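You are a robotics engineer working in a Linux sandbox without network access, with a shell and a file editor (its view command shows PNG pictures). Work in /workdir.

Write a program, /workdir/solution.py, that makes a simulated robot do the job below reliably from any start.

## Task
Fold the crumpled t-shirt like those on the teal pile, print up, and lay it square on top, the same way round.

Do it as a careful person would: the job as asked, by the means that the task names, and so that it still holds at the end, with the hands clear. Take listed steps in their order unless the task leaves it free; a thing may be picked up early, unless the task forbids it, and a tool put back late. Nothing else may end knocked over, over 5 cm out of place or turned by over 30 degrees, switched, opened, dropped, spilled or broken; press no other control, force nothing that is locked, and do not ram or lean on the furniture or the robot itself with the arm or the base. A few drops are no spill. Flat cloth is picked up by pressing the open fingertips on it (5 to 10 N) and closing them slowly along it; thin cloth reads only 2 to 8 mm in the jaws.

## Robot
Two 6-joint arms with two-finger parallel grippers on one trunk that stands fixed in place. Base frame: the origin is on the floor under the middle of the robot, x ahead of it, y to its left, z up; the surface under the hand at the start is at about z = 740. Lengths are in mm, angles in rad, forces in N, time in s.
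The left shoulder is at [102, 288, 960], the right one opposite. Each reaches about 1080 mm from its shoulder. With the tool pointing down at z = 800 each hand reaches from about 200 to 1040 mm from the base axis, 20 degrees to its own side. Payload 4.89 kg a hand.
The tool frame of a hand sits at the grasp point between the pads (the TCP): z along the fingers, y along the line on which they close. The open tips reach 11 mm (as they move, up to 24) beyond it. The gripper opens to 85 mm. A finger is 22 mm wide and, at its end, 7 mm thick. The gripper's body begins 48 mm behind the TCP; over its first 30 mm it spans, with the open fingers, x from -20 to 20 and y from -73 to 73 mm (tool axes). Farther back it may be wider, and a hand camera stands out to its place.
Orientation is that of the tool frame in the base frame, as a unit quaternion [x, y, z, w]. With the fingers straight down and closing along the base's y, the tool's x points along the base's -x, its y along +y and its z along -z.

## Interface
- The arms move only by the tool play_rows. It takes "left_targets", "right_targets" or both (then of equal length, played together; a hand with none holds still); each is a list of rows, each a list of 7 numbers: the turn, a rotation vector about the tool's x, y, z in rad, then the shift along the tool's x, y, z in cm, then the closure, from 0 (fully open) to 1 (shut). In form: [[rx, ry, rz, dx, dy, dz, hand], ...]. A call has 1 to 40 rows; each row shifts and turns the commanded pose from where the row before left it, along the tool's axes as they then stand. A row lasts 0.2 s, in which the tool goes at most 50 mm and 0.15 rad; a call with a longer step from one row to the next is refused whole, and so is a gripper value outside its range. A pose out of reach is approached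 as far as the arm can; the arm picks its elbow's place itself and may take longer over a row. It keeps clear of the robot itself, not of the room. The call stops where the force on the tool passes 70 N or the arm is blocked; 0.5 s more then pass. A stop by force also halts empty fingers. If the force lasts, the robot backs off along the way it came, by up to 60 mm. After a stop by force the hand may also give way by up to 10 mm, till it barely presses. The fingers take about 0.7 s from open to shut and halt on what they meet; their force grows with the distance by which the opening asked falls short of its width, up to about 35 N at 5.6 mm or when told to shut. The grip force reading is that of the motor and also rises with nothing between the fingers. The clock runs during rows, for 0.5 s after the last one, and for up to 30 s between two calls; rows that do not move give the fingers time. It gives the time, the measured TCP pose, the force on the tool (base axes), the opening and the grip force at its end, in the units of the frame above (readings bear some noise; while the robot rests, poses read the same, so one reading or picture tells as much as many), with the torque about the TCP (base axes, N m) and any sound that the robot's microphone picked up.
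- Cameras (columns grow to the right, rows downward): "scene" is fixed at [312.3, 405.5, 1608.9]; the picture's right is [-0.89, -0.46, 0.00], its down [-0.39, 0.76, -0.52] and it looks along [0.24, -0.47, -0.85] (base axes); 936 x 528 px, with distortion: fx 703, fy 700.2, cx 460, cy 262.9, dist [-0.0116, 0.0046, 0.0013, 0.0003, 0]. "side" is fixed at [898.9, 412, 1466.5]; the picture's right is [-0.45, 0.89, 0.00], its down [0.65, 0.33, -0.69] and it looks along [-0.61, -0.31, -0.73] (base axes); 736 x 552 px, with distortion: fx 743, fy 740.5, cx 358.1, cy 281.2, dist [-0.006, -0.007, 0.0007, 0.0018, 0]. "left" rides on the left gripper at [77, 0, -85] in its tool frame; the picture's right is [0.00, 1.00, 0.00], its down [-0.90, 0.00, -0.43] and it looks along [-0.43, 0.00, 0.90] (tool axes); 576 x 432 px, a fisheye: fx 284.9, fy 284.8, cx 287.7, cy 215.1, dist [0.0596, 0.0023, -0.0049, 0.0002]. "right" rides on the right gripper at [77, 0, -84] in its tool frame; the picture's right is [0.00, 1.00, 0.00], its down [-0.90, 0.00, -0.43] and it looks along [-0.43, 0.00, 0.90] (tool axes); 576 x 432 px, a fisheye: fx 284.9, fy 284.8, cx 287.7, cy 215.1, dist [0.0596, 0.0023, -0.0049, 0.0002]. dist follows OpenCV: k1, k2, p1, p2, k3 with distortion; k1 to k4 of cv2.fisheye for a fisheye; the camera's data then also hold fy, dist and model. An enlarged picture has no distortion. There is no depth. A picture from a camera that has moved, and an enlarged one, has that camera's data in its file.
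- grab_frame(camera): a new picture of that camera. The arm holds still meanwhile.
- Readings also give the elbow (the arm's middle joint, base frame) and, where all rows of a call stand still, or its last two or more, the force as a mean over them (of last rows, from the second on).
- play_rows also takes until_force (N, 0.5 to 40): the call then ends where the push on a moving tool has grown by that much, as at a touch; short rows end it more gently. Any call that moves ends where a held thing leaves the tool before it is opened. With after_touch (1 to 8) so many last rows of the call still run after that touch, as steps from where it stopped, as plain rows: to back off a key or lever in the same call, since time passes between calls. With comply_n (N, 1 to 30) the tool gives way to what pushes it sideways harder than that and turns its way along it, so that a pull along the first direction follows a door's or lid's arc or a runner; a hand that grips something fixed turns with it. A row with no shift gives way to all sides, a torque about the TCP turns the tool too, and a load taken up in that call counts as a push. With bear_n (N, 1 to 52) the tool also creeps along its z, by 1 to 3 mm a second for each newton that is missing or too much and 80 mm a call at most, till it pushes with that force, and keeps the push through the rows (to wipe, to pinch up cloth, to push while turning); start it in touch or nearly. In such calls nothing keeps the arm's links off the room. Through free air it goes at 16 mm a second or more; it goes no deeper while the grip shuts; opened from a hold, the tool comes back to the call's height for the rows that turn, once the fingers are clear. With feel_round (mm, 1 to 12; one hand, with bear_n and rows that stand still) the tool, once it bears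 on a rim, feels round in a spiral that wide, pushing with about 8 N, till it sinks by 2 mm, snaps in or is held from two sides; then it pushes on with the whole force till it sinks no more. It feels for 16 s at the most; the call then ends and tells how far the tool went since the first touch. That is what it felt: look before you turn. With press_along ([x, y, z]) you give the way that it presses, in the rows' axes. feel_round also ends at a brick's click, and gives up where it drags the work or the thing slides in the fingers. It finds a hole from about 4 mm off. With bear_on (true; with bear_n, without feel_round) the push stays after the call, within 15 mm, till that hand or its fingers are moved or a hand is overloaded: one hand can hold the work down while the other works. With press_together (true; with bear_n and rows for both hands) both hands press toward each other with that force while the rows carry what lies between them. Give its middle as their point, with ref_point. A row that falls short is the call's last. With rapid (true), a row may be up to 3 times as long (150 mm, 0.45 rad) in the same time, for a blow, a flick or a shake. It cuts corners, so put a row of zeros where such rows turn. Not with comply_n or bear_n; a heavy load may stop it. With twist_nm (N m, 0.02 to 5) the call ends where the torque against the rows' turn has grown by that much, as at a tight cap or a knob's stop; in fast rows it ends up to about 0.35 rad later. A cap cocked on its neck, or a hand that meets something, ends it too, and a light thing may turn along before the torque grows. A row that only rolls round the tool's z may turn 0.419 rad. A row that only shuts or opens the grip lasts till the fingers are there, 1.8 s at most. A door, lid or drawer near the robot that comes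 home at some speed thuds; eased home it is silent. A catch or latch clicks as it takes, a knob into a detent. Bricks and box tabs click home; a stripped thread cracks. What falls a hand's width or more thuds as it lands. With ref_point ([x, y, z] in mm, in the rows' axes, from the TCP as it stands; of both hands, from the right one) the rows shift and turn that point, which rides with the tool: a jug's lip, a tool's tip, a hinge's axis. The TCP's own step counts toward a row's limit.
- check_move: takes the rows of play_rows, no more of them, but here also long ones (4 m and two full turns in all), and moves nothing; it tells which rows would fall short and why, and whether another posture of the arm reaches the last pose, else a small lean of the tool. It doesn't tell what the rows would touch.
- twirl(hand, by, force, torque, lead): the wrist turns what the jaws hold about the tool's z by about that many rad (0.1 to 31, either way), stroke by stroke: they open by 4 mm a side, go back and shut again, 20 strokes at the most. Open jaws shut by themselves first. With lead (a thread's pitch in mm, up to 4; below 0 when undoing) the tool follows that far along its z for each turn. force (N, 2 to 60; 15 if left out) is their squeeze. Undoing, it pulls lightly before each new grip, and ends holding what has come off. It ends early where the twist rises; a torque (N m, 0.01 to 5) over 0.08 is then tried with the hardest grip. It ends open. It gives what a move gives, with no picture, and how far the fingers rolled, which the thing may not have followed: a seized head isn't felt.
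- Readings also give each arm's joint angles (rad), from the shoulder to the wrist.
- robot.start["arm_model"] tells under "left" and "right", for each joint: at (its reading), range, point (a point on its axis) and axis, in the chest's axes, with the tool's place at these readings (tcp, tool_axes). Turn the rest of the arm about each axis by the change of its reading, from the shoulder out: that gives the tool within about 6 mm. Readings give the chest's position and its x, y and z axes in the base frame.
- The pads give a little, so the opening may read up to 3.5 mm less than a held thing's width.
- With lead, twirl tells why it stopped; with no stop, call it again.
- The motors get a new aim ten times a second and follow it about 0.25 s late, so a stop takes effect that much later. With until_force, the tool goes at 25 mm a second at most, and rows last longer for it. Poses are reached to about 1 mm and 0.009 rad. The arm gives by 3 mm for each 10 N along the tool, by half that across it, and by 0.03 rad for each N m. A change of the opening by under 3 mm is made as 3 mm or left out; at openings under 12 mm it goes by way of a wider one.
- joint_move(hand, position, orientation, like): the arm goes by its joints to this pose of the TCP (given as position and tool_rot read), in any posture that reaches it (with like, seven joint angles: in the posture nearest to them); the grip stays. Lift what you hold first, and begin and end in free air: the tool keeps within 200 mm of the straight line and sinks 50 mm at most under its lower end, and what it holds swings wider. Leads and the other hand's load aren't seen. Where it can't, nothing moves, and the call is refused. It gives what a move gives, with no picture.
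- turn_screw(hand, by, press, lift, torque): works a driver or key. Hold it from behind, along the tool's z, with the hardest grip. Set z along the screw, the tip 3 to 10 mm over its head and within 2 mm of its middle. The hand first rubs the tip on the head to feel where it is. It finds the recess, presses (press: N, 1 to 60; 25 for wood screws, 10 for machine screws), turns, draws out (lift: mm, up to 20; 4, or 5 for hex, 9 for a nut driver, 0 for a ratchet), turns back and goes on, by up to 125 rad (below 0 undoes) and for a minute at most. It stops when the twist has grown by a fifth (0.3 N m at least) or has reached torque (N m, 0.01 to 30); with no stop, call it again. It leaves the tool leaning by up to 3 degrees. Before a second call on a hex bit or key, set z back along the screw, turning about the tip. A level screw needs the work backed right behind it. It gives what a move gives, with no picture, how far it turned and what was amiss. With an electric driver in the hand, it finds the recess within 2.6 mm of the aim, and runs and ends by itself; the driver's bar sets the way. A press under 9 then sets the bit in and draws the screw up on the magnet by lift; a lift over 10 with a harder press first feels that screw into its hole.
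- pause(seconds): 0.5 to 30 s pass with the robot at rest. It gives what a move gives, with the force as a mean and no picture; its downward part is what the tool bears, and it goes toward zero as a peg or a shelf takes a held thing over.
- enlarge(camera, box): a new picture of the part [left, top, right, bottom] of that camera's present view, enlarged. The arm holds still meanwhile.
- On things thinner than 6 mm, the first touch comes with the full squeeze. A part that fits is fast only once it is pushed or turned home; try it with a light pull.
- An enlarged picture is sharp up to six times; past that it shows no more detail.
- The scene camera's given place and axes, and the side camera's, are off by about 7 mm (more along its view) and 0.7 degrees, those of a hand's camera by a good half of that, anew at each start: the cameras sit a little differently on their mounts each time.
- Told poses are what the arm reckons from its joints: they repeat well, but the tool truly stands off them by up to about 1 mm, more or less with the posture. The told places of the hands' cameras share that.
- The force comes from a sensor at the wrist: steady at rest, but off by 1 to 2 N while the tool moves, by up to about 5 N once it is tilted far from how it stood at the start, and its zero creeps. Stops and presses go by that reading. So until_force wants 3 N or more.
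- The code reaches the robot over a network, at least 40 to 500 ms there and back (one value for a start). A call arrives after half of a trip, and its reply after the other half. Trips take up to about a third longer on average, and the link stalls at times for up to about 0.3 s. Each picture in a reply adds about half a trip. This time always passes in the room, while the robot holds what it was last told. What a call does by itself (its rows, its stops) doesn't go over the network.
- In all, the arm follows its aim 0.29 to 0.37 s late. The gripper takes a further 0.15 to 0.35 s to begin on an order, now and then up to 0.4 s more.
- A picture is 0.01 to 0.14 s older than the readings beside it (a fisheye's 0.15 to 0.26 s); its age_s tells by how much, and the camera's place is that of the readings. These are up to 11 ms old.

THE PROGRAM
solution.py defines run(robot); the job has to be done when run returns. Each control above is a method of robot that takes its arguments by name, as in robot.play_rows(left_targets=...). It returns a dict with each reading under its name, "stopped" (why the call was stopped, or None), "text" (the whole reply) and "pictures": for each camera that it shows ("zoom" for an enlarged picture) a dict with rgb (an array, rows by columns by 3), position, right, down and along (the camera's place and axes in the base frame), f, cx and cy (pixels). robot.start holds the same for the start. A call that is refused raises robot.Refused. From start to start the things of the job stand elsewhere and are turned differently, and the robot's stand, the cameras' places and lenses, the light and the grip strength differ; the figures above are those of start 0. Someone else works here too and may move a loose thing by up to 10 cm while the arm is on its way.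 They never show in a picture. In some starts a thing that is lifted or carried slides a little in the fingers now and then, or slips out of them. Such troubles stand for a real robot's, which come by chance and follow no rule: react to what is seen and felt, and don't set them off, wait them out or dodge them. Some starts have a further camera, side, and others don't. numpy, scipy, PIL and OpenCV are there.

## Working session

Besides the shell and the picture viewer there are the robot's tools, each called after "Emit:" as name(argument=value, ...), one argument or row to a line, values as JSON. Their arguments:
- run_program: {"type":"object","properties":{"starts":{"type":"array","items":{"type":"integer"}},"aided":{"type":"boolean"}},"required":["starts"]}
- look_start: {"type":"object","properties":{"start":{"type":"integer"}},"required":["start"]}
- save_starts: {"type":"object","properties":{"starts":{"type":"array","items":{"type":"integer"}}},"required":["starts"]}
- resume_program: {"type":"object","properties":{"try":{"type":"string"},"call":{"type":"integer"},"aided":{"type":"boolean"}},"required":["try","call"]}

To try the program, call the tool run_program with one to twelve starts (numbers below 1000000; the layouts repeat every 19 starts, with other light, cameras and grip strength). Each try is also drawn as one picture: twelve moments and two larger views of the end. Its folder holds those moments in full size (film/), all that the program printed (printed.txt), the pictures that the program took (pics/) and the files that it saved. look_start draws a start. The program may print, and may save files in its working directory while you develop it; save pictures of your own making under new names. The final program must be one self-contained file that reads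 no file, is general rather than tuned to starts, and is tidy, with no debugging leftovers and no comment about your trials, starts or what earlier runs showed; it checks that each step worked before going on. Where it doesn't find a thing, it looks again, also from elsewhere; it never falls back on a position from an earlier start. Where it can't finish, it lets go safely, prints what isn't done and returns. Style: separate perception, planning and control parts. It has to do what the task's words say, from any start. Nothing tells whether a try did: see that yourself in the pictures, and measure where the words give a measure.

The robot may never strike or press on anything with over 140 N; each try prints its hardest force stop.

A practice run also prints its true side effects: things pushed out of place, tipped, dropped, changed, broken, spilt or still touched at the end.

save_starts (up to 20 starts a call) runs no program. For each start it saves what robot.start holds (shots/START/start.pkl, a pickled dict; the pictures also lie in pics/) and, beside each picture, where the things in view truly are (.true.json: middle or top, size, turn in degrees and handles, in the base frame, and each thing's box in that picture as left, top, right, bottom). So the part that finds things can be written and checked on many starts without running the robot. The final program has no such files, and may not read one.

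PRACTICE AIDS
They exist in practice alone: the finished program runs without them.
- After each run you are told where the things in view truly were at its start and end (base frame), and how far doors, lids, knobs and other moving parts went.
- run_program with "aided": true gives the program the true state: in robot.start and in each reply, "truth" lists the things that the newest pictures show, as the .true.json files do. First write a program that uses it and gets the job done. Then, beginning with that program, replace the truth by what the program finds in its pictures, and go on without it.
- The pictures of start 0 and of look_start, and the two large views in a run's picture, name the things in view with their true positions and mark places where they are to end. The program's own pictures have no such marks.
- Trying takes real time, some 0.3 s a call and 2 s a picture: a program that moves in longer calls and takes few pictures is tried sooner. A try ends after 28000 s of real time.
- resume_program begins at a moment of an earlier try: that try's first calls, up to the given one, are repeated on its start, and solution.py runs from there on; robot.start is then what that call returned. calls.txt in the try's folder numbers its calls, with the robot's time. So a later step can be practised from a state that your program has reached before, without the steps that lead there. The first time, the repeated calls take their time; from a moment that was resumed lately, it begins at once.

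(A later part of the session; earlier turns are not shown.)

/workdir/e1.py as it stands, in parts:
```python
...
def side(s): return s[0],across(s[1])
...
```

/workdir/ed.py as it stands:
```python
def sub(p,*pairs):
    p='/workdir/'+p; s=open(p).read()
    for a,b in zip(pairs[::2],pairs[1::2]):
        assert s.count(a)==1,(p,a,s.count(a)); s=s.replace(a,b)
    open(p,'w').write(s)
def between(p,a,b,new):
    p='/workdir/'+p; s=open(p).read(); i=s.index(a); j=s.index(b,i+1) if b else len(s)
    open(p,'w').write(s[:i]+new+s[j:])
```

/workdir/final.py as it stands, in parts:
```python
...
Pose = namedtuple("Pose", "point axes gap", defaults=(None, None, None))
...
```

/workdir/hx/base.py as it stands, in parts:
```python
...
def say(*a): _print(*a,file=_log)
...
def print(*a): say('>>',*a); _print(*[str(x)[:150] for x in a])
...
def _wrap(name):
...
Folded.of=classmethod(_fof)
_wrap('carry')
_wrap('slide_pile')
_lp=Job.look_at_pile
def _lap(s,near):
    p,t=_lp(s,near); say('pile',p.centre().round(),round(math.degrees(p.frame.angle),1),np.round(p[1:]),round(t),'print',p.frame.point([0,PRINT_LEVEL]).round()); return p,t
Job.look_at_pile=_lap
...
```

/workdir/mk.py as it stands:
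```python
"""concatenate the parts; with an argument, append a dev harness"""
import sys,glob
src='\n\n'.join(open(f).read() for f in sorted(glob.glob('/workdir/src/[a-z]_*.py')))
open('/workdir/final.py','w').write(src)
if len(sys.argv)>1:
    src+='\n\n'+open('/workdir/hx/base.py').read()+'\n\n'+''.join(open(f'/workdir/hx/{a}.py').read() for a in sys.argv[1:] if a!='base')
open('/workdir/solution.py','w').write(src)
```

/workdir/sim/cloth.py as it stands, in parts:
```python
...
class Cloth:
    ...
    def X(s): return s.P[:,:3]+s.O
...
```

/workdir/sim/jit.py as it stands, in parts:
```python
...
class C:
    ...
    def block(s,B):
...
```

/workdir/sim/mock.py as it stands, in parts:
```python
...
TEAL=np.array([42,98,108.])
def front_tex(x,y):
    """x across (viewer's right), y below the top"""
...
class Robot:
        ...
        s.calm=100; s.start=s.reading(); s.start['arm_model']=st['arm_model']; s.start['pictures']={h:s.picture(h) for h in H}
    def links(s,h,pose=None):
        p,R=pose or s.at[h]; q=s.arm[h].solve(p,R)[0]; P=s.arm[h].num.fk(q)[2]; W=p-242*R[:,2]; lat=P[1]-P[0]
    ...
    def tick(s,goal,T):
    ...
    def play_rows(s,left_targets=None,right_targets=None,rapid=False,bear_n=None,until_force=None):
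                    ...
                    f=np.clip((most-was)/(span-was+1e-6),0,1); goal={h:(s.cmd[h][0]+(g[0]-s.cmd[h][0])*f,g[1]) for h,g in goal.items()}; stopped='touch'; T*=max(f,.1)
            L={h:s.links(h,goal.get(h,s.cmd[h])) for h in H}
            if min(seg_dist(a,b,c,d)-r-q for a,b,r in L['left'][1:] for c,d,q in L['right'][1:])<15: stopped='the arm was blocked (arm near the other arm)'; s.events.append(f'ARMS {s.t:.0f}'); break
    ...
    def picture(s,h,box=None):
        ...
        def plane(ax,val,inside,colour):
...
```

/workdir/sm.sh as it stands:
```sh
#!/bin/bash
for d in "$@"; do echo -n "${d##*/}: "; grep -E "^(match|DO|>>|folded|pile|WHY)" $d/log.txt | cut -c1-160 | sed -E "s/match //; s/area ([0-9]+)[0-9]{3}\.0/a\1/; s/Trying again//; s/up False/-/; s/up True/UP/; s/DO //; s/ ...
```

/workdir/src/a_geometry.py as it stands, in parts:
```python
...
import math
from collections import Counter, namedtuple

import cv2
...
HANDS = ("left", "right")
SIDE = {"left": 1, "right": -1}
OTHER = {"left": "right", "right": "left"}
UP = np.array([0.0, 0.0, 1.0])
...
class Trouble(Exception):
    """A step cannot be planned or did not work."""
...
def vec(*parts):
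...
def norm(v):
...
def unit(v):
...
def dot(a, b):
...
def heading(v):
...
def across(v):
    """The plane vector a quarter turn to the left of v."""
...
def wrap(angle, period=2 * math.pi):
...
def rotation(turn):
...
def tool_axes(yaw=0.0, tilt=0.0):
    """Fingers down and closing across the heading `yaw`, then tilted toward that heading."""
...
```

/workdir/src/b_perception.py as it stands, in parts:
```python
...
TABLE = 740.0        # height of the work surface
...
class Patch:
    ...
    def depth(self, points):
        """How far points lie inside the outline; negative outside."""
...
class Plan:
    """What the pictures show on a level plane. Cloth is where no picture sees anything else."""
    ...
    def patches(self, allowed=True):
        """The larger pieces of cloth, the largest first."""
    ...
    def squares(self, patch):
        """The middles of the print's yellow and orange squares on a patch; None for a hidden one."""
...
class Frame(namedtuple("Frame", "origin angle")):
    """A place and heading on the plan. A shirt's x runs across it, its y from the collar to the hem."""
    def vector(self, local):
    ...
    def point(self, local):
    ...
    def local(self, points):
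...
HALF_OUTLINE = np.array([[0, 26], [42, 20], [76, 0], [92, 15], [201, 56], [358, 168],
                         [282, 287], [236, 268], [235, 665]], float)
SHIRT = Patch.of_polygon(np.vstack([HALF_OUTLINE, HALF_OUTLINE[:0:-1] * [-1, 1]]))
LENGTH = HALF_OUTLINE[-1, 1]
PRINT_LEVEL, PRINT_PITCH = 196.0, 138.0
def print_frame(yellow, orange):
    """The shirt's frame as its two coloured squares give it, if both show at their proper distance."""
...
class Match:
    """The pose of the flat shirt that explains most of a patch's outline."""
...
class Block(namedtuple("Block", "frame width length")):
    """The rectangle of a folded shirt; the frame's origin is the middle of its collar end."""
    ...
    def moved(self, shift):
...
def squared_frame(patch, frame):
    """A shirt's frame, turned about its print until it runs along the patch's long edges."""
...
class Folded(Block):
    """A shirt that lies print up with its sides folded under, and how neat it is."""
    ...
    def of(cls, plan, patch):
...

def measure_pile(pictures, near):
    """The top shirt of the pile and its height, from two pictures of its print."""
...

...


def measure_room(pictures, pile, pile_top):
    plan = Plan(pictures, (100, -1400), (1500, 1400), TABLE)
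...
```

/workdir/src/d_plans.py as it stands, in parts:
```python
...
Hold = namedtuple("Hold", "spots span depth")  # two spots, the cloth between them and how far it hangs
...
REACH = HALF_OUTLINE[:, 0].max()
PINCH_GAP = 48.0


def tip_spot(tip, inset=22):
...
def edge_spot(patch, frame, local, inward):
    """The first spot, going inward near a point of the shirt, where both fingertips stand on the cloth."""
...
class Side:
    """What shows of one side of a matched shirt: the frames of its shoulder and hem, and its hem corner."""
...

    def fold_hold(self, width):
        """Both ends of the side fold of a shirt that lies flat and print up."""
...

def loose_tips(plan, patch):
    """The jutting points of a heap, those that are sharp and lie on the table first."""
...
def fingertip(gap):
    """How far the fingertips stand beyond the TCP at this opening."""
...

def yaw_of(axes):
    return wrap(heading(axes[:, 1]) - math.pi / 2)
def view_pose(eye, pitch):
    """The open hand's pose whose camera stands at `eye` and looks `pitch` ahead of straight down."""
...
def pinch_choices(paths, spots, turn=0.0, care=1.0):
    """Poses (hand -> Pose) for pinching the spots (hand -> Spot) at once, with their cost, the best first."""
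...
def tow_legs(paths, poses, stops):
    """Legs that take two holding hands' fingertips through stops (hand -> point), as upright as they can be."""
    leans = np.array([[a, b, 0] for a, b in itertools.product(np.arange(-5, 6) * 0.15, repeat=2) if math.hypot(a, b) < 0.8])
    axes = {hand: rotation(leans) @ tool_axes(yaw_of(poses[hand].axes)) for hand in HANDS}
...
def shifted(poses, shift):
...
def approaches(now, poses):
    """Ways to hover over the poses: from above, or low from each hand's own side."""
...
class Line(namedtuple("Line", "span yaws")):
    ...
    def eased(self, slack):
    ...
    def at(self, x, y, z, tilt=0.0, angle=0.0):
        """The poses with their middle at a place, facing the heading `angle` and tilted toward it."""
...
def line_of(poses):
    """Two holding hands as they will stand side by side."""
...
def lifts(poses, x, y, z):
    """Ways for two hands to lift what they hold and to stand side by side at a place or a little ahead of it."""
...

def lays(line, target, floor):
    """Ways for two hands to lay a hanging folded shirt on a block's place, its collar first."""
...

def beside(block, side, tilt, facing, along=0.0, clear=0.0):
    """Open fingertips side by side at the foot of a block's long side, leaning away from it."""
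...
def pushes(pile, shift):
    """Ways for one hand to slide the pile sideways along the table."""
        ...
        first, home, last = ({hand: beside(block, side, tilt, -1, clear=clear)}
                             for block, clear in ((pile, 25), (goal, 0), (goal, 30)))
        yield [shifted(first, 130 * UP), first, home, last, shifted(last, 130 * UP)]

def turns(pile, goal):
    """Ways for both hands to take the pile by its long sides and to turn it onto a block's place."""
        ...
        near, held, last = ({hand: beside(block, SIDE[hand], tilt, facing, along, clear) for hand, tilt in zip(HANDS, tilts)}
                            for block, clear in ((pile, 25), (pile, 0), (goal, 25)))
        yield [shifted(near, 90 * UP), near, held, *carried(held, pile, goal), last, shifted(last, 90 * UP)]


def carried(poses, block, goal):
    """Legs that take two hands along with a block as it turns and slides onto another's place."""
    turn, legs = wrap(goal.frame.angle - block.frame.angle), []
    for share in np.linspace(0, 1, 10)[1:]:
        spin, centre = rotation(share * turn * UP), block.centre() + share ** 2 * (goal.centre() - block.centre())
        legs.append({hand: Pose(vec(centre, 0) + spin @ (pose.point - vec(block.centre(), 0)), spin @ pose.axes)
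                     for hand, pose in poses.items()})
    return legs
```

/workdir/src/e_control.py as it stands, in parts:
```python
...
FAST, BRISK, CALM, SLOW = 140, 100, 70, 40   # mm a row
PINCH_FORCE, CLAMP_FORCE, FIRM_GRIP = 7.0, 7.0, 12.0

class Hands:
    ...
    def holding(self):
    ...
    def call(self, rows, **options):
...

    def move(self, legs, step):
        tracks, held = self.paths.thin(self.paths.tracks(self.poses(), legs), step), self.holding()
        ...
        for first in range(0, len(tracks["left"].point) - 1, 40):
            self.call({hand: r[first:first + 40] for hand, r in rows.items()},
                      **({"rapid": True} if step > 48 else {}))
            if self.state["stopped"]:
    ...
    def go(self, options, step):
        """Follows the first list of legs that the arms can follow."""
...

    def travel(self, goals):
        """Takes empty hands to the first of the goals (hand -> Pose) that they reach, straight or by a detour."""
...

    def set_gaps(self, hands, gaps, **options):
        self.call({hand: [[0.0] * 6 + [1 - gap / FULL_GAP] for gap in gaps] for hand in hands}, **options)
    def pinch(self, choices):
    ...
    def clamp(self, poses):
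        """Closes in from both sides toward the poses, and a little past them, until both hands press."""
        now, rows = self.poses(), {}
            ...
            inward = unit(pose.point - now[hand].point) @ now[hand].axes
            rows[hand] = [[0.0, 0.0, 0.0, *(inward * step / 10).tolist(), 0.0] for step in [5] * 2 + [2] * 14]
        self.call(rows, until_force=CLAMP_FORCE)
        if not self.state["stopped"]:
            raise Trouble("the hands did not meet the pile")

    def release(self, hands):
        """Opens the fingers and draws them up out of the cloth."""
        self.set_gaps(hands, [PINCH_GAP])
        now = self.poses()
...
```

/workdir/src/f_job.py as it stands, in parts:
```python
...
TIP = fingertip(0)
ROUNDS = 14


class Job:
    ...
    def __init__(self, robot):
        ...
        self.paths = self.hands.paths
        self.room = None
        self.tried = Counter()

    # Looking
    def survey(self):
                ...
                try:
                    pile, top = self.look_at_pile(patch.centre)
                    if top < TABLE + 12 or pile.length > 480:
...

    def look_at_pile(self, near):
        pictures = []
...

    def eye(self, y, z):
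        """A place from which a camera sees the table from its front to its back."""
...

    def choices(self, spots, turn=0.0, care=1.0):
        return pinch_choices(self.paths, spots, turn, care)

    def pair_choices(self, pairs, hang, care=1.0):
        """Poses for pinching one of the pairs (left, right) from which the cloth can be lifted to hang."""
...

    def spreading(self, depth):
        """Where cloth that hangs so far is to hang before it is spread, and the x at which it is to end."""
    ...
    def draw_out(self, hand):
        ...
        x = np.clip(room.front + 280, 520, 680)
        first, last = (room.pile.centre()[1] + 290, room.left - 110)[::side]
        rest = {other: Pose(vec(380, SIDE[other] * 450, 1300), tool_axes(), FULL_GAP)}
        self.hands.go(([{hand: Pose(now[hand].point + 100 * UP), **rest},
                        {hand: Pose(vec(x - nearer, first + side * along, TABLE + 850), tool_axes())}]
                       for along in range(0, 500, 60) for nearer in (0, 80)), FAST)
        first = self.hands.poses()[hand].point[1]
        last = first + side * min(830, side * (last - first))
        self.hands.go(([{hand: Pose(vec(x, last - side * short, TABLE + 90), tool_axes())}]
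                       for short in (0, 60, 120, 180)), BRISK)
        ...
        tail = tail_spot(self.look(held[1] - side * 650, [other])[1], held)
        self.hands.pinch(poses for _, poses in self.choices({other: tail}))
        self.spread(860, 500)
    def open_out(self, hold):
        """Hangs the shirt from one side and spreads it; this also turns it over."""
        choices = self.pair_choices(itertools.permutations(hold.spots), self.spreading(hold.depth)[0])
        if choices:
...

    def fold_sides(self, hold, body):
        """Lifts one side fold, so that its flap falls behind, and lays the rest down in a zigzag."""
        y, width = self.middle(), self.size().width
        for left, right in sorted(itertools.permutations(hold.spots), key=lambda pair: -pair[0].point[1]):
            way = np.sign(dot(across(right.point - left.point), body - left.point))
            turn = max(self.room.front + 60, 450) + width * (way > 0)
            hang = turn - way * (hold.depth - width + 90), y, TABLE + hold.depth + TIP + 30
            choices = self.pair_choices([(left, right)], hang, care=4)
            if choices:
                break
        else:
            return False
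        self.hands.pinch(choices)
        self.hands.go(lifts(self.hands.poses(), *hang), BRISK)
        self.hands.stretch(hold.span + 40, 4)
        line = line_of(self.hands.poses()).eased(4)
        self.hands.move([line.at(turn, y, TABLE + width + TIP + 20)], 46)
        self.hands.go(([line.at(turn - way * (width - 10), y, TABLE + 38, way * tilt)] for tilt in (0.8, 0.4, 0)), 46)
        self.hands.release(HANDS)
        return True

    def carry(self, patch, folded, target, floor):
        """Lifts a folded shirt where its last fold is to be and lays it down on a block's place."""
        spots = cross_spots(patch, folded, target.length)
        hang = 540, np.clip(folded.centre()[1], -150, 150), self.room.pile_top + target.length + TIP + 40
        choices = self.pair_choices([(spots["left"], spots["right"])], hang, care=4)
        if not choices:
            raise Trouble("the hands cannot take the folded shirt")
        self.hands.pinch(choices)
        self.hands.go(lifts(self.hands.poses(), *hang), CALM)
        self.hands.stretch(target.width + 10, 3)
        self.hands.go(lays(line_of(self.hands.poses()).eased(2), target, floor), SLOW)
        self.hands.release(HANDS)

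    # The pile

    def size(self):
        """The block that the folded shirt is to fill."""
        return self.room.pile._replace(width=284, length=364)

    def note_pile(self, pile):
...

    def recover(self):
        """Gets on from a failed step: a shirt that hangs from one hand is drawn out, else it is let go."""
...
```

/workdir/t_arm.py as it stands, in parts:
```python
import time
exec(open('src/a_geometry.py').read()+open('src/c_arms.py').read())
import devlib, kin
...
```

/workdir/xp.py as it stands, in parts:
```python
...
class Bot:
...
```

View /workdir/v/a.png

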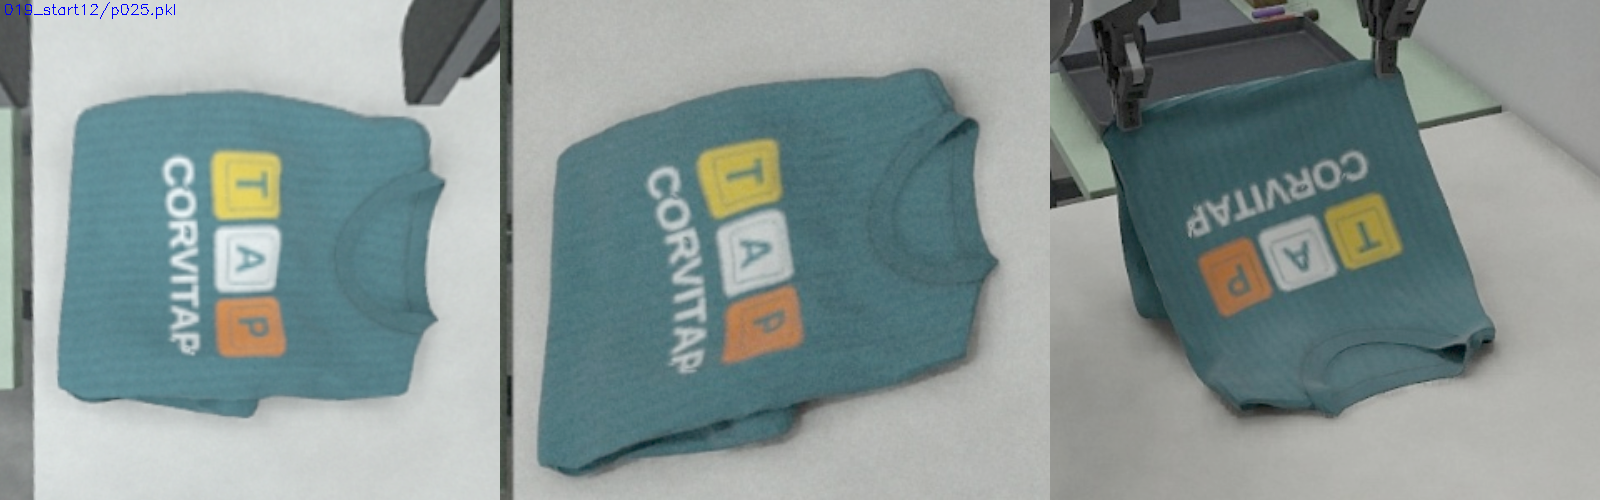

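```bash
cd /workdir; export OMP_NUM_THREADS=1; cp -r src /tmp/src_019; cat > /tmp/e.py <<'EOF'
from ed import *
# ---- plans
between('src/d_plans.py','    def fold_hold(','def loose_tips(','''    def fold_hold(self, widths):
        """Both ends of the side fold of a shirt that lies flat and print up, for its widths at collar and hem."""
        patch = self.match.patch
        if not (self.shoulder and self.hem and self.match.print_up and patch.area > 0.75 * SHIRT.area):
            return None
        top = vec(self.sign * widths[0] / 2, np.interp(widths[0] / 2, *HALF_OUTLINE[:6].T))
        bottom = vec(self.sign * widths[1] / 2, LENGTH)
        if abs(norm(self.shoulder.point(top) - self.hem.point(bottom)) - norm(bottom - top)) > 50:
            return None
        return Hold([edge_spot(patch, self.shoulder, top, [0, 1]), edge_spot(patch, self.hem, bottom, [0, -1])],
                    norm(bottom - top), widths[0] / 2 + REACH)


def cross_spots(patch, strip, level):
    """Spots on both long edges of a shirt with folded sides, so far from its collar."""
    return [edge_spot(patch, strip.frame, [side * strip.width / 2, level], [-side, 0]) for side in (1, -1)]


''')
between('src/d_plans.py','def lays(','def beside(','''def roll_stops(tips, pile, pile_top):
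    """The way of two fingertips (hand -> point) that draw a shirt's middle over its hem and onto the pile."""
    first = np.mean(list(tips.values()), axis=0)[:2]
    last, half = pile.frame.point([0, pile.length - FOLD_LIP]), norm(tips["left"] - tips["right"]) / 2
    length, rise = norm(last - first), pile_top - TABLE
    profile = (30, 0.6 * ROLL_HEIGHT), (110, ROLL_HEIGHT), (length / 2, ROLL_HEIGHT), (length - 140, ROLL_HEIGHT), (length, rise + 16)
    stops = []
    for way, height in profile:
        share, stop = way / length, {}
        for hand, tip in tips.items():
            end = last + pile.frame.vector([math.copysign(half, dot(tip[:2] - first, pile.frame.vector([1, 0]))), 0])
            stop[hand] = vec(tip[:2] + share * (end - tip[:2]), TABLE + height)
        stops.append(stop)
    return stops


def roll_choices(paths, spots, pile, pile_top):
    """Poses for pinching two spots from which the hands get to the pile, those that lean least first."""
    choices = []
    for order in (spots, spots[::-1]):
        stops = roll_stops({hand: spot.point for hand, spot in zip(HANDS, order)}, pile, pile_top)
        for cost, poses in pinch_choices(paths, dict(zip(HANDS, order)), care=4)[:4]:
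            legs = tow_legs(paths, poses, stops)
            if legs:
                choices.append((cost + sum(4 * (1 + pose.axes[2, 2]) for pose in legs[-1].values()), poses))
    return [poses for _, poses in sorted(choices, key=lambda choice: choice[0])]


''')
sub('src/d_plans.py','PINCH_GAP = 48.0','''PINCH_GAP = 48.0
ROLL_HEIGHT = 190.0   # low enough for both ends of the shirt to stay on the table
FOLD_LIP = 25.0       # how far a fold comes to lie beyond the fingertips that laid it''',
'def yaw_of(axes):','''def fingertips(poses):
    return {hand: pose.point + fingertip(pose.gap) * pose.axes[:, 2] for hand, pose in poses.items()}


def yaw_of(axes):''',
'np.arange(-5, 6) * 0.15, repeat=2) if math.hypot(a, b) < 0.8','np.arange(-6, 7) * 0.15, repeat=2) if math.hypot(a, b) < 0.96',
'''        yield [shifted(near, 90 * UP), near, held, *carried(held, pile, goal), last, shifted(last, 90 * UP)]''',
'''        yield [shifted(near, 55 * UP), near, held, *carried(held, pile, goal), last, shifted(last, 90 * UP)]''',
'yield [shifted(first, 130 * UP), first, home, last, shifted(last, 130 * UP)]','yield [shifted(first, 130 * UP), shifted(first, 60 * UP), first, home, last, shifted(last, 130 * UP)]',
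'yield [shifted(near, 55 * UP), near,','yield [shifted(near, 130 * UP), shifted(near, 60 * UP), near,',
'share ** 2 * (goal','share ** (3 if abs(math.cos(goal.frame.angle)) > 0.7 else 1 / 3) * (goal')
between('src/d_plans.py','def carried(',None,'''def carried(poses, block, goal):
    """Legs that take two hands along with a block onto another's place; it turns where it stands upright."""
    turn, legs = wrap(goal.frame.angle - block.frame.angle), []
    for share in np.linspace(0, 1, 10)[1:]:
        way = share ** 3 if abs(math.sin(block.frame.angle)) > 0.7 else 1 - (1 - share) ** 3
        spin, centre = rotation(share * turn * UP), block.centre() + [share, way] * (goal.centre() - block.centre())
        legs.append({hand: Pose(vec(centre, 0) + spin @ (pose.point - vec(block.centre(), 0)), spin @ pose.axes)
                     for hand, pose in poses.items()})
    return legs
''')
# ---- control
sub('src/e_control.py','def move(self, legs, step):','def move(self, legs, step, **options):',
'''            self.call({hand: r[first:first + 40] for hand, r in rows.items()},
                      **({"rapid": True} if step > 48 else {}))''','''            self.call({hand: r[first:first + 40] for hand, r in rows.items()},
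                      **({"rapid": True} if step > 48 else options))''')
between('src/e_control.py','    def travel(','    def set_gaps(','''    def begin(self, ways):
        """Takes empty hands, straight or by a detour, to the start of the first way that they can follow."""
        ways, now = list(ways), self.poses()
        detours = [[]] + [[{hand: Pose(vec(x, now[hand].point[1] + SIDE[hand] * out, max(now[hand].point[2], 1000)),
                                       tool_axes(yaw * yaw_of(now[hand].axes))) for hand in HANDS}]
                          for yaw, out, x in itertools.product((1, 0), (0, 150), (560, 680))]
        for way, detour in itertools.product(ways, detours):
            if self.paths.first(now, [detour + way]):
                self.move(detour + way[:1], FAST)
                return way[1:]
        raise Trouble("the hands cannot get there")

    def travel(self, goals):
        self.begin([goal] for goal in goals)

    def lower(self, legs):
        """Goes down beside something hard, the last leg by touch."""
        self.move(legs[:1], SLOW)
        self.move(legs[1:2], 10, until_force=15)

''')
sub('src/e_control.py','''        if not self.state["stopped"]:
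            raise Trouble("the hands did not meet the pile")
''','''        if not self.state["stopped"]:
            raise Trouble("the hands did not meet the pile")
        now = self.poses()
        apart = unit(now["left"].point - now["right"].point)
        return {hand: pose._replace(point=pose.point - SIDE[hand] * SQUEEZE * apart) for hand, pose in now.items()}
''','"""Closes in from both sides toward the poses, and a little past them, until both hands press."""','"""Closes in toward the poses until both hands touch; gives the poses at which they would hold fast."""',
'PINCH_FORCE, CLAMP_FORCE, FIRM_GRIP = 7.0, 7.0, 12.0','PINCH_FORCE, CLAMP_FORCE, FIRM_GRIP = 7.0, 8.0, 12.0\nSQUEEZE = 4.0                                # mm by which each hand presses in on the pile')
# ---- job
sub('src/f_job.py','''        self.room = None
''','''        self.room = None
        self.order = HANDS  # the hands for the collar and for the hem
''')
between('src/f_job.py','    def look_at_pile(','    def eye(','''    def pile_pictures(self, near):
        hand, pictures = HANDS[near[1] < 0], []
        for y in near[1] - SIDE[hand] * np.array([220, -20] if abs(near[1]) > 280 else [60, -180]):
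            self.hands.travel({hand: view_pose((x, y, 1270), math.atan2(near[0] - x, 500) + 0.2),
                               OTHER[hand]: self.eye(-SIDE[hand] * 500, 1350)} for x in np.maximum(near[0] - [60, 140, 220], 330))
            pictures += self.hands.pictures([hand])
        return pictures

    def look_at_pile(self):
        """Notes where the pile now stands; gives the outline of all the cloth there."""
        pile = self.room.pile
        frame, patch = locate_print(self.pile_pictures(pile.centre()), pile.centre(), self.room.pile_top - 4)
        self.note_pile(pile._replace(frame=frame))
        return patch

''')
sub('src/f_job.py','pile, top = self.look_at_pile(patch.centre)','pile, top = measure_pile(self.pile_pictures(patch.centre), patch.centre)',
'OTHER[hand]: self.eye(-SIDE[hand] * 500, 1350)}','OTHER[hand]: view_pose((400, -SIDE[hand] * 500, 1400), 0.5)}',
'HANDS[near[1] < 0]','HANDS[int(near[1] < 0)]')
between('src/f_job.py','    def pair_choices(','    def spreading(','''    def pair_choices(self, hold, hang, care=1.0):
        """Poses for pinching a hold from which the cloth can be lifted to hang."""
        spots, now = dict(zip(self.order, hold.spots)), self.hands.poses()
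        turn = wrap(math.pi / 2 - heading(spots["left"].point - spots["right"].point))
        choices = pinch_choices(self.paths, spots, turn, care) if abs(turn) < 2 else []
        usable = (poses for _, poses in choices
                  if self.paths.first(now, approaches(now, poses)) and self.paths.first(poses, lifts(poses, *hang)))
        return list(itertools.islice(usable, 1))

''')
between('src/f_job.py','    def choices(','    def pair_choices(','')
sub('src/f_job.py','self.hands.pinch(poses for _, poses in self.choices({other: tail}))','self.hands.pinch(poses for _, poses in pinch_choices(self.paths, {other: tail}))',
'self.pair_choices(itertools.permutations(hold.spots), self.spreading(hold.depth)[0])','self.pair_choices(hold, self.spreading(hold.depth)[0])',
'first, last = (room.pile.centre()[1] + 290, room.left - 110)[::side]','first, last = (room.pile.centre()[1] + 290, room.left - 110) if side > 0 else (room.left - 110, room.right + 250)',
'last - side * short, TABLE + 90), tool_axes())}]','last - side * short, TABLE + 100), tool_axes())}]')
between('src/f_job.py','    def fold_sides(','    def recover(','''    def fold_sides(self, hold, body):
        """Lifts one side fold, so that its flap falls behind, and lays the rest down in a zigzag."""
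        lane, widths = self.lane(), dict(zip(self.order, STRIP_WIDTHS))
        x, y = lane.frame.point([0, LENGTH - hold.span / 2])
        left, right = (hold.spots[self.order.index(hand)].point for hand in HANDS)
        way = np.sign(dot(across(right - left), body - left))
        hang = x - way * (hold.depth - 1.5 * lane.width + 90), y, TABLE + hold.depth + TIP + 30
        choices = self.pair_choices(hold, hang, care=4)
        if not choices:
            return False
        self.hands.pinch(choices)
        self.hands.go(lifts(self.hands.poses(), *hang), BRISK)
        self.hands.stretch(hold.span + 40, 4)
        line = line_of(self.hands.poses()).eased(4)
        self.hands.move([{hand: line.at(x + way * width / 2, y, TABLE + width + TIP + 20)[hand]
                          for hand, width in widths.items()}], 46)
        self.hands.go(([{hand: line.at(x - way * (width / 2 - 10), y, TABLE + 38, way * tilt)[hand]
                         for hand, width in widths.items()}] for tilt in (0.8, 0.4, 0)), 46)
        self.hands.release(HANDS)
        return True

    def roll(self, spots):
        """Takes a shirt with folded sides by its middle and draws it over its own hem onto the pile."""
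        pile, top = self.room.pile, self.room.pile_top
        self.hands.pinch(roll_choices(self.paths, spots, pile, top))
        self.hands.move([shifted(self.hands.poses(), 25 * UP)], 25)
        self.hands.stretch(ROLL_SPAN, 2.5)
        now = self.hands.poses()
        self.hands.go([tow_legs(self.paths, now, roll_stops(fingertips(now), pile, top)) or []], 46)
        self.hands.set_gaps(HANDS, [30])
        now, ahead = self.hands.poses(), vec(pile.frame.vector([0, 1]), 0)
        self.hands.go(([shifted(now, wipe * ahead), shifted(now, wipe * ahead + 70 * UP)] for wipe in (40, 20, 0)), 30)

    # The pile

    def lane(self):
        """Where the shirt is to lie once its sides are folded: its hem toward the pile."""
        room = self.room
        y = np.clip(280, room.right + 920, room.left - 350) + LENGTH / 2
        return Block(Frame(vec(max(room.front + 30, 380) + STRIP_WIDTHS[0] / 2, y), math.pi), STRIP_WIDTHS[0], LENGTH)

    def note_pile(self, pile):
        self.room = self.paths.room = self.room._replace(pile=pile)

    @contextmanager
    def handling_pile(self):
        """Lets the hands come close to the pile."""
        self.paths.room = self.room._replace(pile_top=TABLE)
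        try:
            yield
        finally:
            self.paths.room = self.room

    def slide_pile(self, y):
        pile = self.room.pile
        shift = vec(0, y - pile.centre()[1])
        if norm(shift) > 15:
            with self.handling_pile():
                legs = self.hands.begin(pushes(pile, shift))
                self.hands.lower(legs)
                self.hands.move(legs[2:], 30)
            self.note_pile(pile.moved(shift))
            self.look_at_pile()

    def turn_pile(self, goal):
        pile = self.room.pile
        with self.handling_pile():
            legs = self.hands.begin(turns(pile, goal))
            self.hands.lower(legs)
            held = self.hands.clamp(legs[2])
            self.hands.move([held] + carried(held, pile, goal), 30)
            self.hands.move(legs[-2:], SLOW)
        self.note_pile(goal)
        self.look_at_pile()

    def stack(self, patch, strip):
        """Brings the pile to the shirt's hem, the same way round, folds the shirt onto it and takes it home."""
        self.look_at_pile()
        home = self.room.pile
        stand = home._replace(frame=Frame(strip.frame.point([0, strip.length + 22]), strip.frame.angle))
        bay = home.moved([0, stand.frame.point([0, home.length / 2 + 70])[1] - home.centre()[1]])
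        self.slide_pile(bay.centre()[1])
        self.turn_pile(stand)
        self.roll(cross_spots(patch, strip, FOLD_LEVEL))
        stand = self.room.pile
        self.look_at_pile()
        self.note_pile(stand)
        self.turn_pile(bay)
        self.slide_pile(home.centre()[1])
        return True

    # Deciding

    def step(self):
        plan, patch = self.look(self.middle())
        strip = Folded.of(plan, patch)
        if strip and abs(wrap(strip.frame.angle - self.lane().frame.angle)) < 0.3:
            return self.stack(patch, strip)
        match = Match(patch, plan.squares(patch))
        sides = [Side(match, sign) for sign in (1, -1)] if match.quality > 500 else []
        sides.sort(key=lambda side: match.frame.vector([side.sign, 0])[0])
        if any(self.fold_sides(hold, patch.centre) for hold in (side.fold_hold(STRIP_WIDTHS) for side in sides) if hold):
            return False
        if any(self.open_out(hold) for hold in [*map(Side.seam_hold, sides), *map(Side.rough_hold, sides)] if hold):
            return False
        tips = loose_tips(plan, patch)
        skip = self.tried["tip"] % 3
        self.tried["tip"] += 1
        spots = [side.corner for side in sides if side.hem and side.corner] + tips[skip:] + tips[:skip]
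        grasps = [{self.order[int(not sides or match.frame.local(spot.point)[1] > 400)]: spot} for spot in spots]
        grasps += [{hand: spot} for spot in spots for hand in HANDS]
        self.hands.pinch(poses for grasp in grasps for _, poses in pinch_choices(self.paths, grasp))
        self.draw_out(self.hands.holding()[0])
        return False

''')
sub('src/f_job.py','ROUNDS = 14','''ROUNDS = 14
STRIP_WIDTHS = 290.0, 270.0   # between the side folds, at the collar and at the hem
FOLD_LEVEL, ROLL_SPAN = 366.0, 256.0''')
sub('src/a_geometry.py','from collections import Counter, namedtuple','from collections import Counter, namedtuple\nfrom contextlib import contextmanager')
between('src/b_perception.py','def measure_pile(','def measure_room(','''def locate_print(pictures, near, height):
    """The frame of a folded shirt near a place, from its print and its long edges, and its patch."""
    plan = Plan(pictures, near - 330, near + 330, height)
    patch = max(plan.patches(), key=lambda p: p.depth(near), default=None)
    frame = patch and print_frame(*plan.squares(patch))
    if not frame:
        raise Trouble("the pile's print is not in view")
    return squared_frame(patch, frame), patch


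def measure_pile(pictures, near):
    """The top shirt of the pile and its height, from two pictures of its print."""
    eyes = np.array([picture["position"] for picture in pictures])
    spots = np.array([locate_print([picture], near, TABLE)[0].point([0, PRINT_LEVEL]) for picture in pictures])
    slopes = (eyes[:, :2] - spots) / (eyes[:, 2:] - TABLE)
    top = TABLE - (spots[0] - spots[1]) @ (slopes[0] - slopes[1]) / norm(slopes[0] - slopes[1]) ** 2
    frame, patch = locate_print(pictures, near, top - 0.3 * (top - TABLE))
    low, high = frame.local(patch.outline).min(0), frame.local(patch.outline).max(0)
    return Block(frame, 2 * min(-low[0], high[0]), high[1]), top


''')
sub('hx/base.py',"""_wrap('carry')
_wrap('slide_pile')
_lp=Job.look_at_pile
def _lap(s,near):
    p,t=_lp(s,near); say('pile',p.centre().round(),round(math.degrees(p.frame.angle),1),np.round(p[1:]),round(t),'print',p.frame.point([0,PRINT_LEVEL]).round()); return p,t""",
"""for _k in('roll','slide_pile','turn_pile'): _wrap(_k)
_lp=Job.look_at_pile
def _lap(s):
    was=s.room.pile; r=_lp(s); p=s.room.pile; l=was.frame.local(r.outline); say('pile',p.centre().round(),round(math.degrees(p.frame.angle),1),'moved',was.frame.local(p.frame.origin).round(),'box',l.min(0).round(),l.max(0).round()); return r""")
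EOF
PYTHONPATH=. python3 /tmp/e.py; python3 mk.py base; grep -h "^room" runs/*/log.txt | sort -u | cut -c1-120 | head -40; ls runs; cat loc.py | head -30
```

```text
room [  307.  1090. -1187.   256.   740.] pile [ 550. -926.] 90.4 [272. 347.] 775
room [ 190.  964. -767.  664.  740.] pile [ 442. -519.] 90.0 [274. 349.] 764
room [ 199.  997. -881.  565.  740.] pile [ 448. -624.] 90.2 [279. 354.] 776
room [ 202.  994. -881.  565.  740.] pile [ 448. -626.] 90.3 [279. 359.] 762
room [ 205.  979. -785.  655.  740.] pile [ 449. -531.] 90.6 [274. 348.] 764
room [ 208.  973. -872.  556.  740.] pile [ 450. -623.] 90.4 [268. 346.] 774
room [ 211.  982. -581.  859.  740.] pile [ 447. -324.] 90.2 [275. 351.] 764
room [ 241. 1039. -647.  820.  740.] pile [ 490. -383.] 90.4 [280. 355.] 770
room [ 244. 1045. -854.  601.  740.] pile [ 498. -584.] 90.8 [282. 353.] 781
room [ 247. 1024. -845.  589.  740.] pile [ 499. -581.] 91.0 [271. 347.] 781
room [ 247. 1039. -638.  814.  740.] pile [ 491. -382.] 90.3 [271. 348.] 772
room [ 259. 1042. -572.  865.  740.] pile [ 500. -327.] 90.1 [272. 348.] 771
room [ 355. 1147. -842.  619.  740.] pile [ 596. -575.] 90.7 [284. 359.] 777
room [ 358. 1141. -830.  610.  740.] pile [ 596. -571.] 90.8 [272. 348.] 780
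room [ 391. 1180. -890.  568.  740.] pile [ 644. -627.] 90.4 [282. 358.] 776
room [ 394. 1168. -878.  556.  740.] pile [ 644. -626.] 90.2 [273. 350.] 774
room [ 394. 1168. -881.  556.  740.] pile [ 643. -627.] 90.4 [274. 350.] 773
room [ 454. 1228. -929.  505.  740.] pile [ 697. -677.] 90.1 [273. 349.] 770
room [ 505. 1291. -797.  673.  740.] pile [ 746. -536.] 90.7 [277. 350.] 765
002_start0
003_start0
003_start1
003_start2
003_start3
003_start4
003_start5
004_start0
004_start1
004_start10
004_start14
004_start2
004_start3
004_start4
004_start5
004_start6
004_start7
004_start8
004_start9
005_start0
005_start12
005_start9
006_start0
006_start1
006_start11
006_start12
006_start13
006_start14
006_start15
006_start16
006_start17
006_start18
006_start3
006_start7
007_start1
008_start0
008_start1
008_start12
009_start11
009_start12
009_start13
010_start12
011_start12
012_start12
013_start12
014_start12
015_start12
016_start12
017_start12
018_start12
019_start12
"""python3 loc.py program.py tag start[:seed]... : run a program on the offline mock"""
import sys, os, time, runpy, traceback, pickle, shutil, numpy as np, cv2
os.environ['OMP_NUM_THREADS']='1'; cv2.setNumThreads(1)
sys.path[:0]=['/workdir','/workdir/sim']
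import mock
from devlib import sheet
def one(a):
    prog,tag,spec=a; no,seed=(list(map(int,spec.split(':')))+[int(spec.split(':')[0])])[:2]
    d=f'/workdir/loc/{tag}_start{no}_{seed}'; shutil.rmtree(d,ignore_errors=True); os.makedirs(d+'/pics'); os.chdir(d); t=time.time()
    r=mock.Robot(no,seed,out=d if os.environ.get('PICS') else None,slip=float(os.environ.get('SLIP',0))); out=sys.stdout; sys.stdout=open('printed.txt','w',buffering=1); err=''
    try: runpy.run_path(prog)['run'](r)
    except Exception: traceback.print_exc(file=sys.stdout); err='CRASH '+' | '.join(traceback.format_exc().strip().split('\n')[-4:])[-300:]
    sys.stdout=out; r.tick({},1); r.snap(); F=[]; last=None
    for f in r.film:
        if last is None or np.abs(f[2]-last).max()>60 or f is r.film[-1]: F.append(f); last=f[2]
    cv2.imwrite('film.png',sheet([r.plan_view(X,hs,f'{n} {tt:.0f}s',6,side=X[:,2].max()>1150) for n,tt,X,hs in F],6)); cv2.imwrite('end.png',r.plan_view(r.c.X,None,f'{no}:{seed}',4))
    pickle.dump(r.film,open('film.pkl','wb')); v=''
    if hasattr(mock,'verdict'): v=mock.verdict(r)
    print(f'{no}:{seed} real {time.time()-t:.0f} sim {r.t:.0f} active {r.active:.0f} open {r.truth()[0]["lies_open"]}',v,r.events[:3],err,flush=True); return d
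if __name__=='__main__':
    from multiprocessing import Pool
    jobs=[(os.path.abspath(sys.argv[1]),sys.argv[2],s) for s in sys.argv[3:]]
    with Pool(2,maxtasksperchild=1) as p: ds=p.map(one,jobs,1)
    cv2.imwrite(f'/workdir/v/{sys.argv[2]}.png',sheet([cv2.imread(d+'/end.png') for d in ds],4))
```

```bash
cd /workdir; grep -n "pile\|px\b" sim/mock.py | cut -c1-520
```

```text
42:        s.pile=np.array(PILES[no%19],float); s.e=s.pile[0]-255; s.yr=s.pile[1]-268; s.yl=s.yr+1456
47:        c=s.c=Cloth(); px,py=s.pile; s.top=779
48:        s.setboxes=lambda px,py:c.boxes([((s.e,s.yr-50,700),(s.e+850,s.yl,TZ),c.mut),((px-186,py-143,700),(px+186,py+143,s.top),.6),((s.e+800,-3e3,0),(3e3,3e3,3e3),.2),((-3e3,-3e3,0),(3e3,s.yr,3e3),.2),((-200,-560,700),(150,560,797),.3),((-3e3,-3e3,-50),(3e3,3e3,0),.5)])
49:        s.setboxes(px,py)
73:                if s.gap[h]>80 and tp[2]<TZ+16 and abs(tp[0]-s.pile[0])<150 and 120<abs(tp[1]-s.pile[1])<153:
74:                    d=(153-abs(tp[1]-s.pile[1]))*np.sign(s.pile[1]-tp[1]); X=c.X
75:                    if (abs(X[:,:2].mean(0)-s.pile)<150).all(): c.P[:,1]+=d
76:                    s.pile[1]+=d; s.setboxes(*s.pile)
100:        z=s.top if abs(p[0]-s.pile[0])<186 and abs(p[1]-s.pile[1])<147 and p[2]>785 else TZ if p[0]>s.e-5 else 0
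119:        return [dict(name='teal t-shirt',centre=X.mean(0).round().tolist(),corners=[X[np.argmin(X[:,2])].tolist()],own_corners=[f(-hx,0),f(hx,0),f(sx,sy),f(-sx,sy)],neck=f(*HALF[-1]),lies_open=round(im.sum()*9/cv2.contourArea(outline().astype('f4')),2)),dict(name='folded teal t-shirt',centre=[*s.pile,769])]
186:        px,py=s.pile; yes=lambda x,y,z:x<1e9
190:            plane(2,z,lambda x,y,z:(abs(y-py-dy)<143)&(x-px-dx>-186)&(x-px-dx<np.interp(abs(y-py-dy),[0,50,82,100,143],[168,172,186,172,160])),(lambda P:front_tex(py-P[:,1],px+186-P[:,0])) if z==779 else TEAL*.7)
216:        px=lambda P:np.c_[(s.yl+50-P[:,1])/k,((s.e+830-P[:,0]) if not side else (1800-P[:,2]))/k]
217:        r=lambda a,b,col:cv2.rectangle(im,*[tuple(int(x) for x in q) for q in px(np.array([a,b],float))],col,-1)
218:        r((s.e,s.yr,700),(s.e+800,s.yl,740),(225,225,225)); r((*(s.pile-[186,143]),740),(*(s.pile+[186,143]),779),(140,170,175))
220:        raster(v4(np.c_[px(X),X[:,0] if side else -X[:,2]]),v4(np.c_[c.uv,X[:,2]]),N,c.T,len(c.T),Zb,O,O2,I,w,ht); i=np.nonzero(I>=0)[0]; fr=I[i]%2==0; f=im.reshape(-1,3)
224:        for h,p in (hands or {}).items(): cv2.circle(im,tuple(int(x) for x in px(p[None])[0]),3,(0,0,255) if h=='left' else (0,160,0),-1 if p[2]<800 else 1)
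```

```bash
cd /workdir; export OMP_NUM_THREADS=1; cat > /tmp/e.py <<'EOF'
from ed import *
m='sim/mock.py'
sub(m,"c=s.c=Cloth(); px,py=s.pile; s.top=779","c=s.c=Cloth(); px,py=s.pile; s.top=779; s.pa=0.; s.clamp=None",
"((px-186,py-143,700),(px+186,py+143,s.top),.6)","((px-s.half()[0],py-s.half()[1],700),(px+s.half()[0],py+s.half()[1],s.top if abs(math.sin(2*s.pa))<.3 or s.on() else 701),.6)",
"    def links(s,h,pose=None):","""    def half(s): return (186,143) if abs(math.sin(s.pa))<.7 else (143,186)
    def on(s): return (abs(s.c.X[:,:2].mean(0)-s.pile)<150).all()
    def pl(s,p): d=np.array(p[:2])-s.pile; return np.array([d@[math.cos(s.pa),math.sin(s.pa)],d@[-math.sin(s.pa),math.cos(s.pa)]])
    def hands_line(s): a,b=(s.at[h][0]+s.at[h][1][:,2]*11 for h in H); return (a+b)[:2]/2,math.atan2(*(a-b)[1::-1]),np.linalg.norm((a-b)[:2])
    def carry(s):
        m,a,span=s.hands_line(); m0,a0,sp0=s.clamp
        if span>322: s.clamp=None; s.setboxes(*s.pile); s.calm=0; return
        R=turn(Z,(a-a0+math.pi)%(2*math.pi)-math.pi)[:2,:2]
        if s.on(): s.c.P[:,:2]=(s.c.X[:,:2]-m0)@R.T+m-s.c.O[:2]; s.calm=100
        s.pile=m+R@(s.pile-m0); s.pa+=(a-a0+math.pi)%(2*math.pi)-math.pi; s.clamp=m,a,span
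    def links(s,h,pose=None):""",
"                if s.gap[h]>80 and tp[2]<TZ+16 and abs(tp[0]","                if s.clamp: s.carry()\n                elif len(goal)==1 and s.gap[h]>80 and tp[2]<TZ+16 and abs(tp[0]",
"abs(p[0]-s.pile[0])<186 and abs(p[1]-s.pile[1])<147 and p[2]>785","(abs(s.pl(p))<[186,147]).all() and p[2]>785",
"            L={h:s.links(h,goal","""            if until_force and len(goal)==2 and min(s.gap.values())>80 and max(g[0][2] for g in goal.values())<770 and not s.clamp and s.hands_line()[2]<312:
                s.tick({},.5); s.clamp=s.hands_line(); stopped='touch'; l=s.pl(s.clamp[0]); s.pile+=l[1]*np.array([-math.sin(s.pa),math.cos(s.pa)]); break
            L={h:s.links(h,goal""",
"plane(2,z,lambda x,y,z:(abs(y-py-dy)<143)&(x-px-dx>-186)&(x-px-dx<np.interp(abs(y-py-dy),[0,50,82,100,143],[168,172,186,172,160])),(lambda P:front_tex(py-P[:,1],px+186-P[:,0])) if z==779 else TEAL*.7)",
"""ca,sa=math.cos(s.pa),math.sin(s.pa); U=lambda x,y:(x-px)*ca+(y-py)*sa; W=lambda x,y:(y-py)*ca-(x-px)*sa
            plane(2,z,lambda x,y,z:(abs(W(x,y)-dy)<139)&(U(x,y)-dx>-178)&(U(x,y)-dx<np.interp(abs(W(x,y)-dy),[0,50,82,100,143],[160,164,178,164,152])),(lambda P:front_tex(-W(P[:,0],P[:,1]),178-U(P[:,0],P[:,1]))) if z==779 else TEAL*.7)""",
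"r((*(s.pile-[186,143]),740),(*(s.pile+[186,143]),779)","r((*(s.pile-s.half()),740),(*(s.pile+s.half()),779)")
sub('src/d_plans.py','((pile, 25), (goal, 0), (goal, 30))','((pile, 32), (goal, 6), (goal, 36))','((pile, 25), (pile, 0), (goal, 25))','((pile, 30), (pile, 0), (goal, 30))')
sub('src/e_control.py','[5] * 2 + [2] * 14','[5] * 2 + [2] * 17')
EOF
PYTHONPATH=. python3 /tmp/e.py; grep -n "def verdict" -A8 sim/mock.py | cut -c1-250; python3 mk.py base; FLAT=1 timeout 550 python3 loc.py solution.py a 12:1 0:2;  W=1500 ./sm.sh loc/a_start12_1 loc/a_start0_2
```

```text
0:2 real 9 sim 79 active 23 open 0.98  [] 
12:1 real 18 sim 132 active 23 open 0.43  [] 
a_start12_1: 2590 UP a324 [shc, shc];fold_sides;folded [502. 213.] 180.0 w 273 l 655 off -13 jut 15 box 0.9;pile [ 451. -628.] 90.2 moved [2. 1.] box [-139.   -2.] [146. 359.];slide_pile;pile [ 450. -415.] 90.3 moved [-28.   1.] box [-169.   -4.] [118. 359.];turn_pile;pile [ 503. -320.] 179.9 moved [-0.  4.] box [-140. -142.] [143. 362.];roll;pile [ 524. -292.] -178.7 moved [-17. -28.] box [-202.  -22.] [209. 359.];turn_pile;>> : a move was stopped: touch.;>> : the shirt is not in view.;>> : the shirt is not in view.;>> : the shirt is not in view.;>> : the shirt is not in view.;>> : the shirt is not in view.;>> : the shirt is not in view.;>> Not done: the shirt is not folded on the pile.;

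a_start0_2: 2714 UP a327 [shc, shc];fold_sides;fold_sides;open_out;open_out;open_out;open_out;draw_out;WHY draw_out {right hand cannot reach that far: 13, arms would meet: 5};>> : the hands cannot get there.;2300 UP a320 [shc, shc];fold_sides;fold_sides;open_out;open_out;open_out;open_out;draw_out;WHY draw_out {right hand cannot reach that far: 13, arms would meet: 5};>> : the hands cannot get there.;2203 UP a319 [shc, shc];fold_sides;fold_sides;open_out;open_out;open_out;open_out;draw_out;WHY draw_out {right hand cannot reach that far: 13, arms would meet: 5};>> : the hands cannot get there.;2066 UP a317 [shc, shc];fold_sides;fold_sides;open_out;open_out;open_out;open_out;draw_out;WHY draw_out {right hand cannot reach that far: 13, arms would meet: 5};>> : the hands cannot get there.;2039 UP a317 [shc, shc];fold_sides;fold_sides;open_out;open_out;open_out;open_out;draw_out;WHY draw_out {right hand cannot reach that far: 13, arms would meet: 5};>> : the hands cannot get there.;2006 UP a317 [shc, shc];fold_sides;fold_sides;open_out;open_out;open_out;open_out;draw_out;WHY draw_out {right hand cannot reach that far: 13, arms would meet: 5};>> : the hands cannot get there.;1965 UP a317 [shc, shc];fold_sides;fold_sides;open_out;open_out;open_out;open_out;draw_out;WHY draw_out {right hand cannot reach that far: 13, arms would meet: 5};>> : the hands cannot get there.;>> Not done: the shirt is not folded on the pile.;
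```

```bash
cd /workdir; export OMP_NUM_THREADS=1; cat > /tmp/e.py <<'EOF'
from ed import *
sub('sim/mock.py','elif len(goal)==1 and s.gap','elif len(goal)<2 and max(s.at[k][0][2] for k in H)>850 and s.gap')
sub('src/f_job.py','for along in range(0, 500, 60) for nearer in (0, 80))','for along in range(0, 900, 60) for nearer in (0, 80))','vec(380, SIDE[other] * 450, 1300)','vec(330, SIDE[other] * 620, 1300)')
EOF
PYTHONPATH=. python3 /tmp/e.py; python3 mk.py base; python3 -c "
import cv2; a=cv2.imread('loc/a_start12_1/film.png'); print(a.shape); cv2.imwrite('v/a.png',a)"
```

```text
(366, 1560, 3)
```

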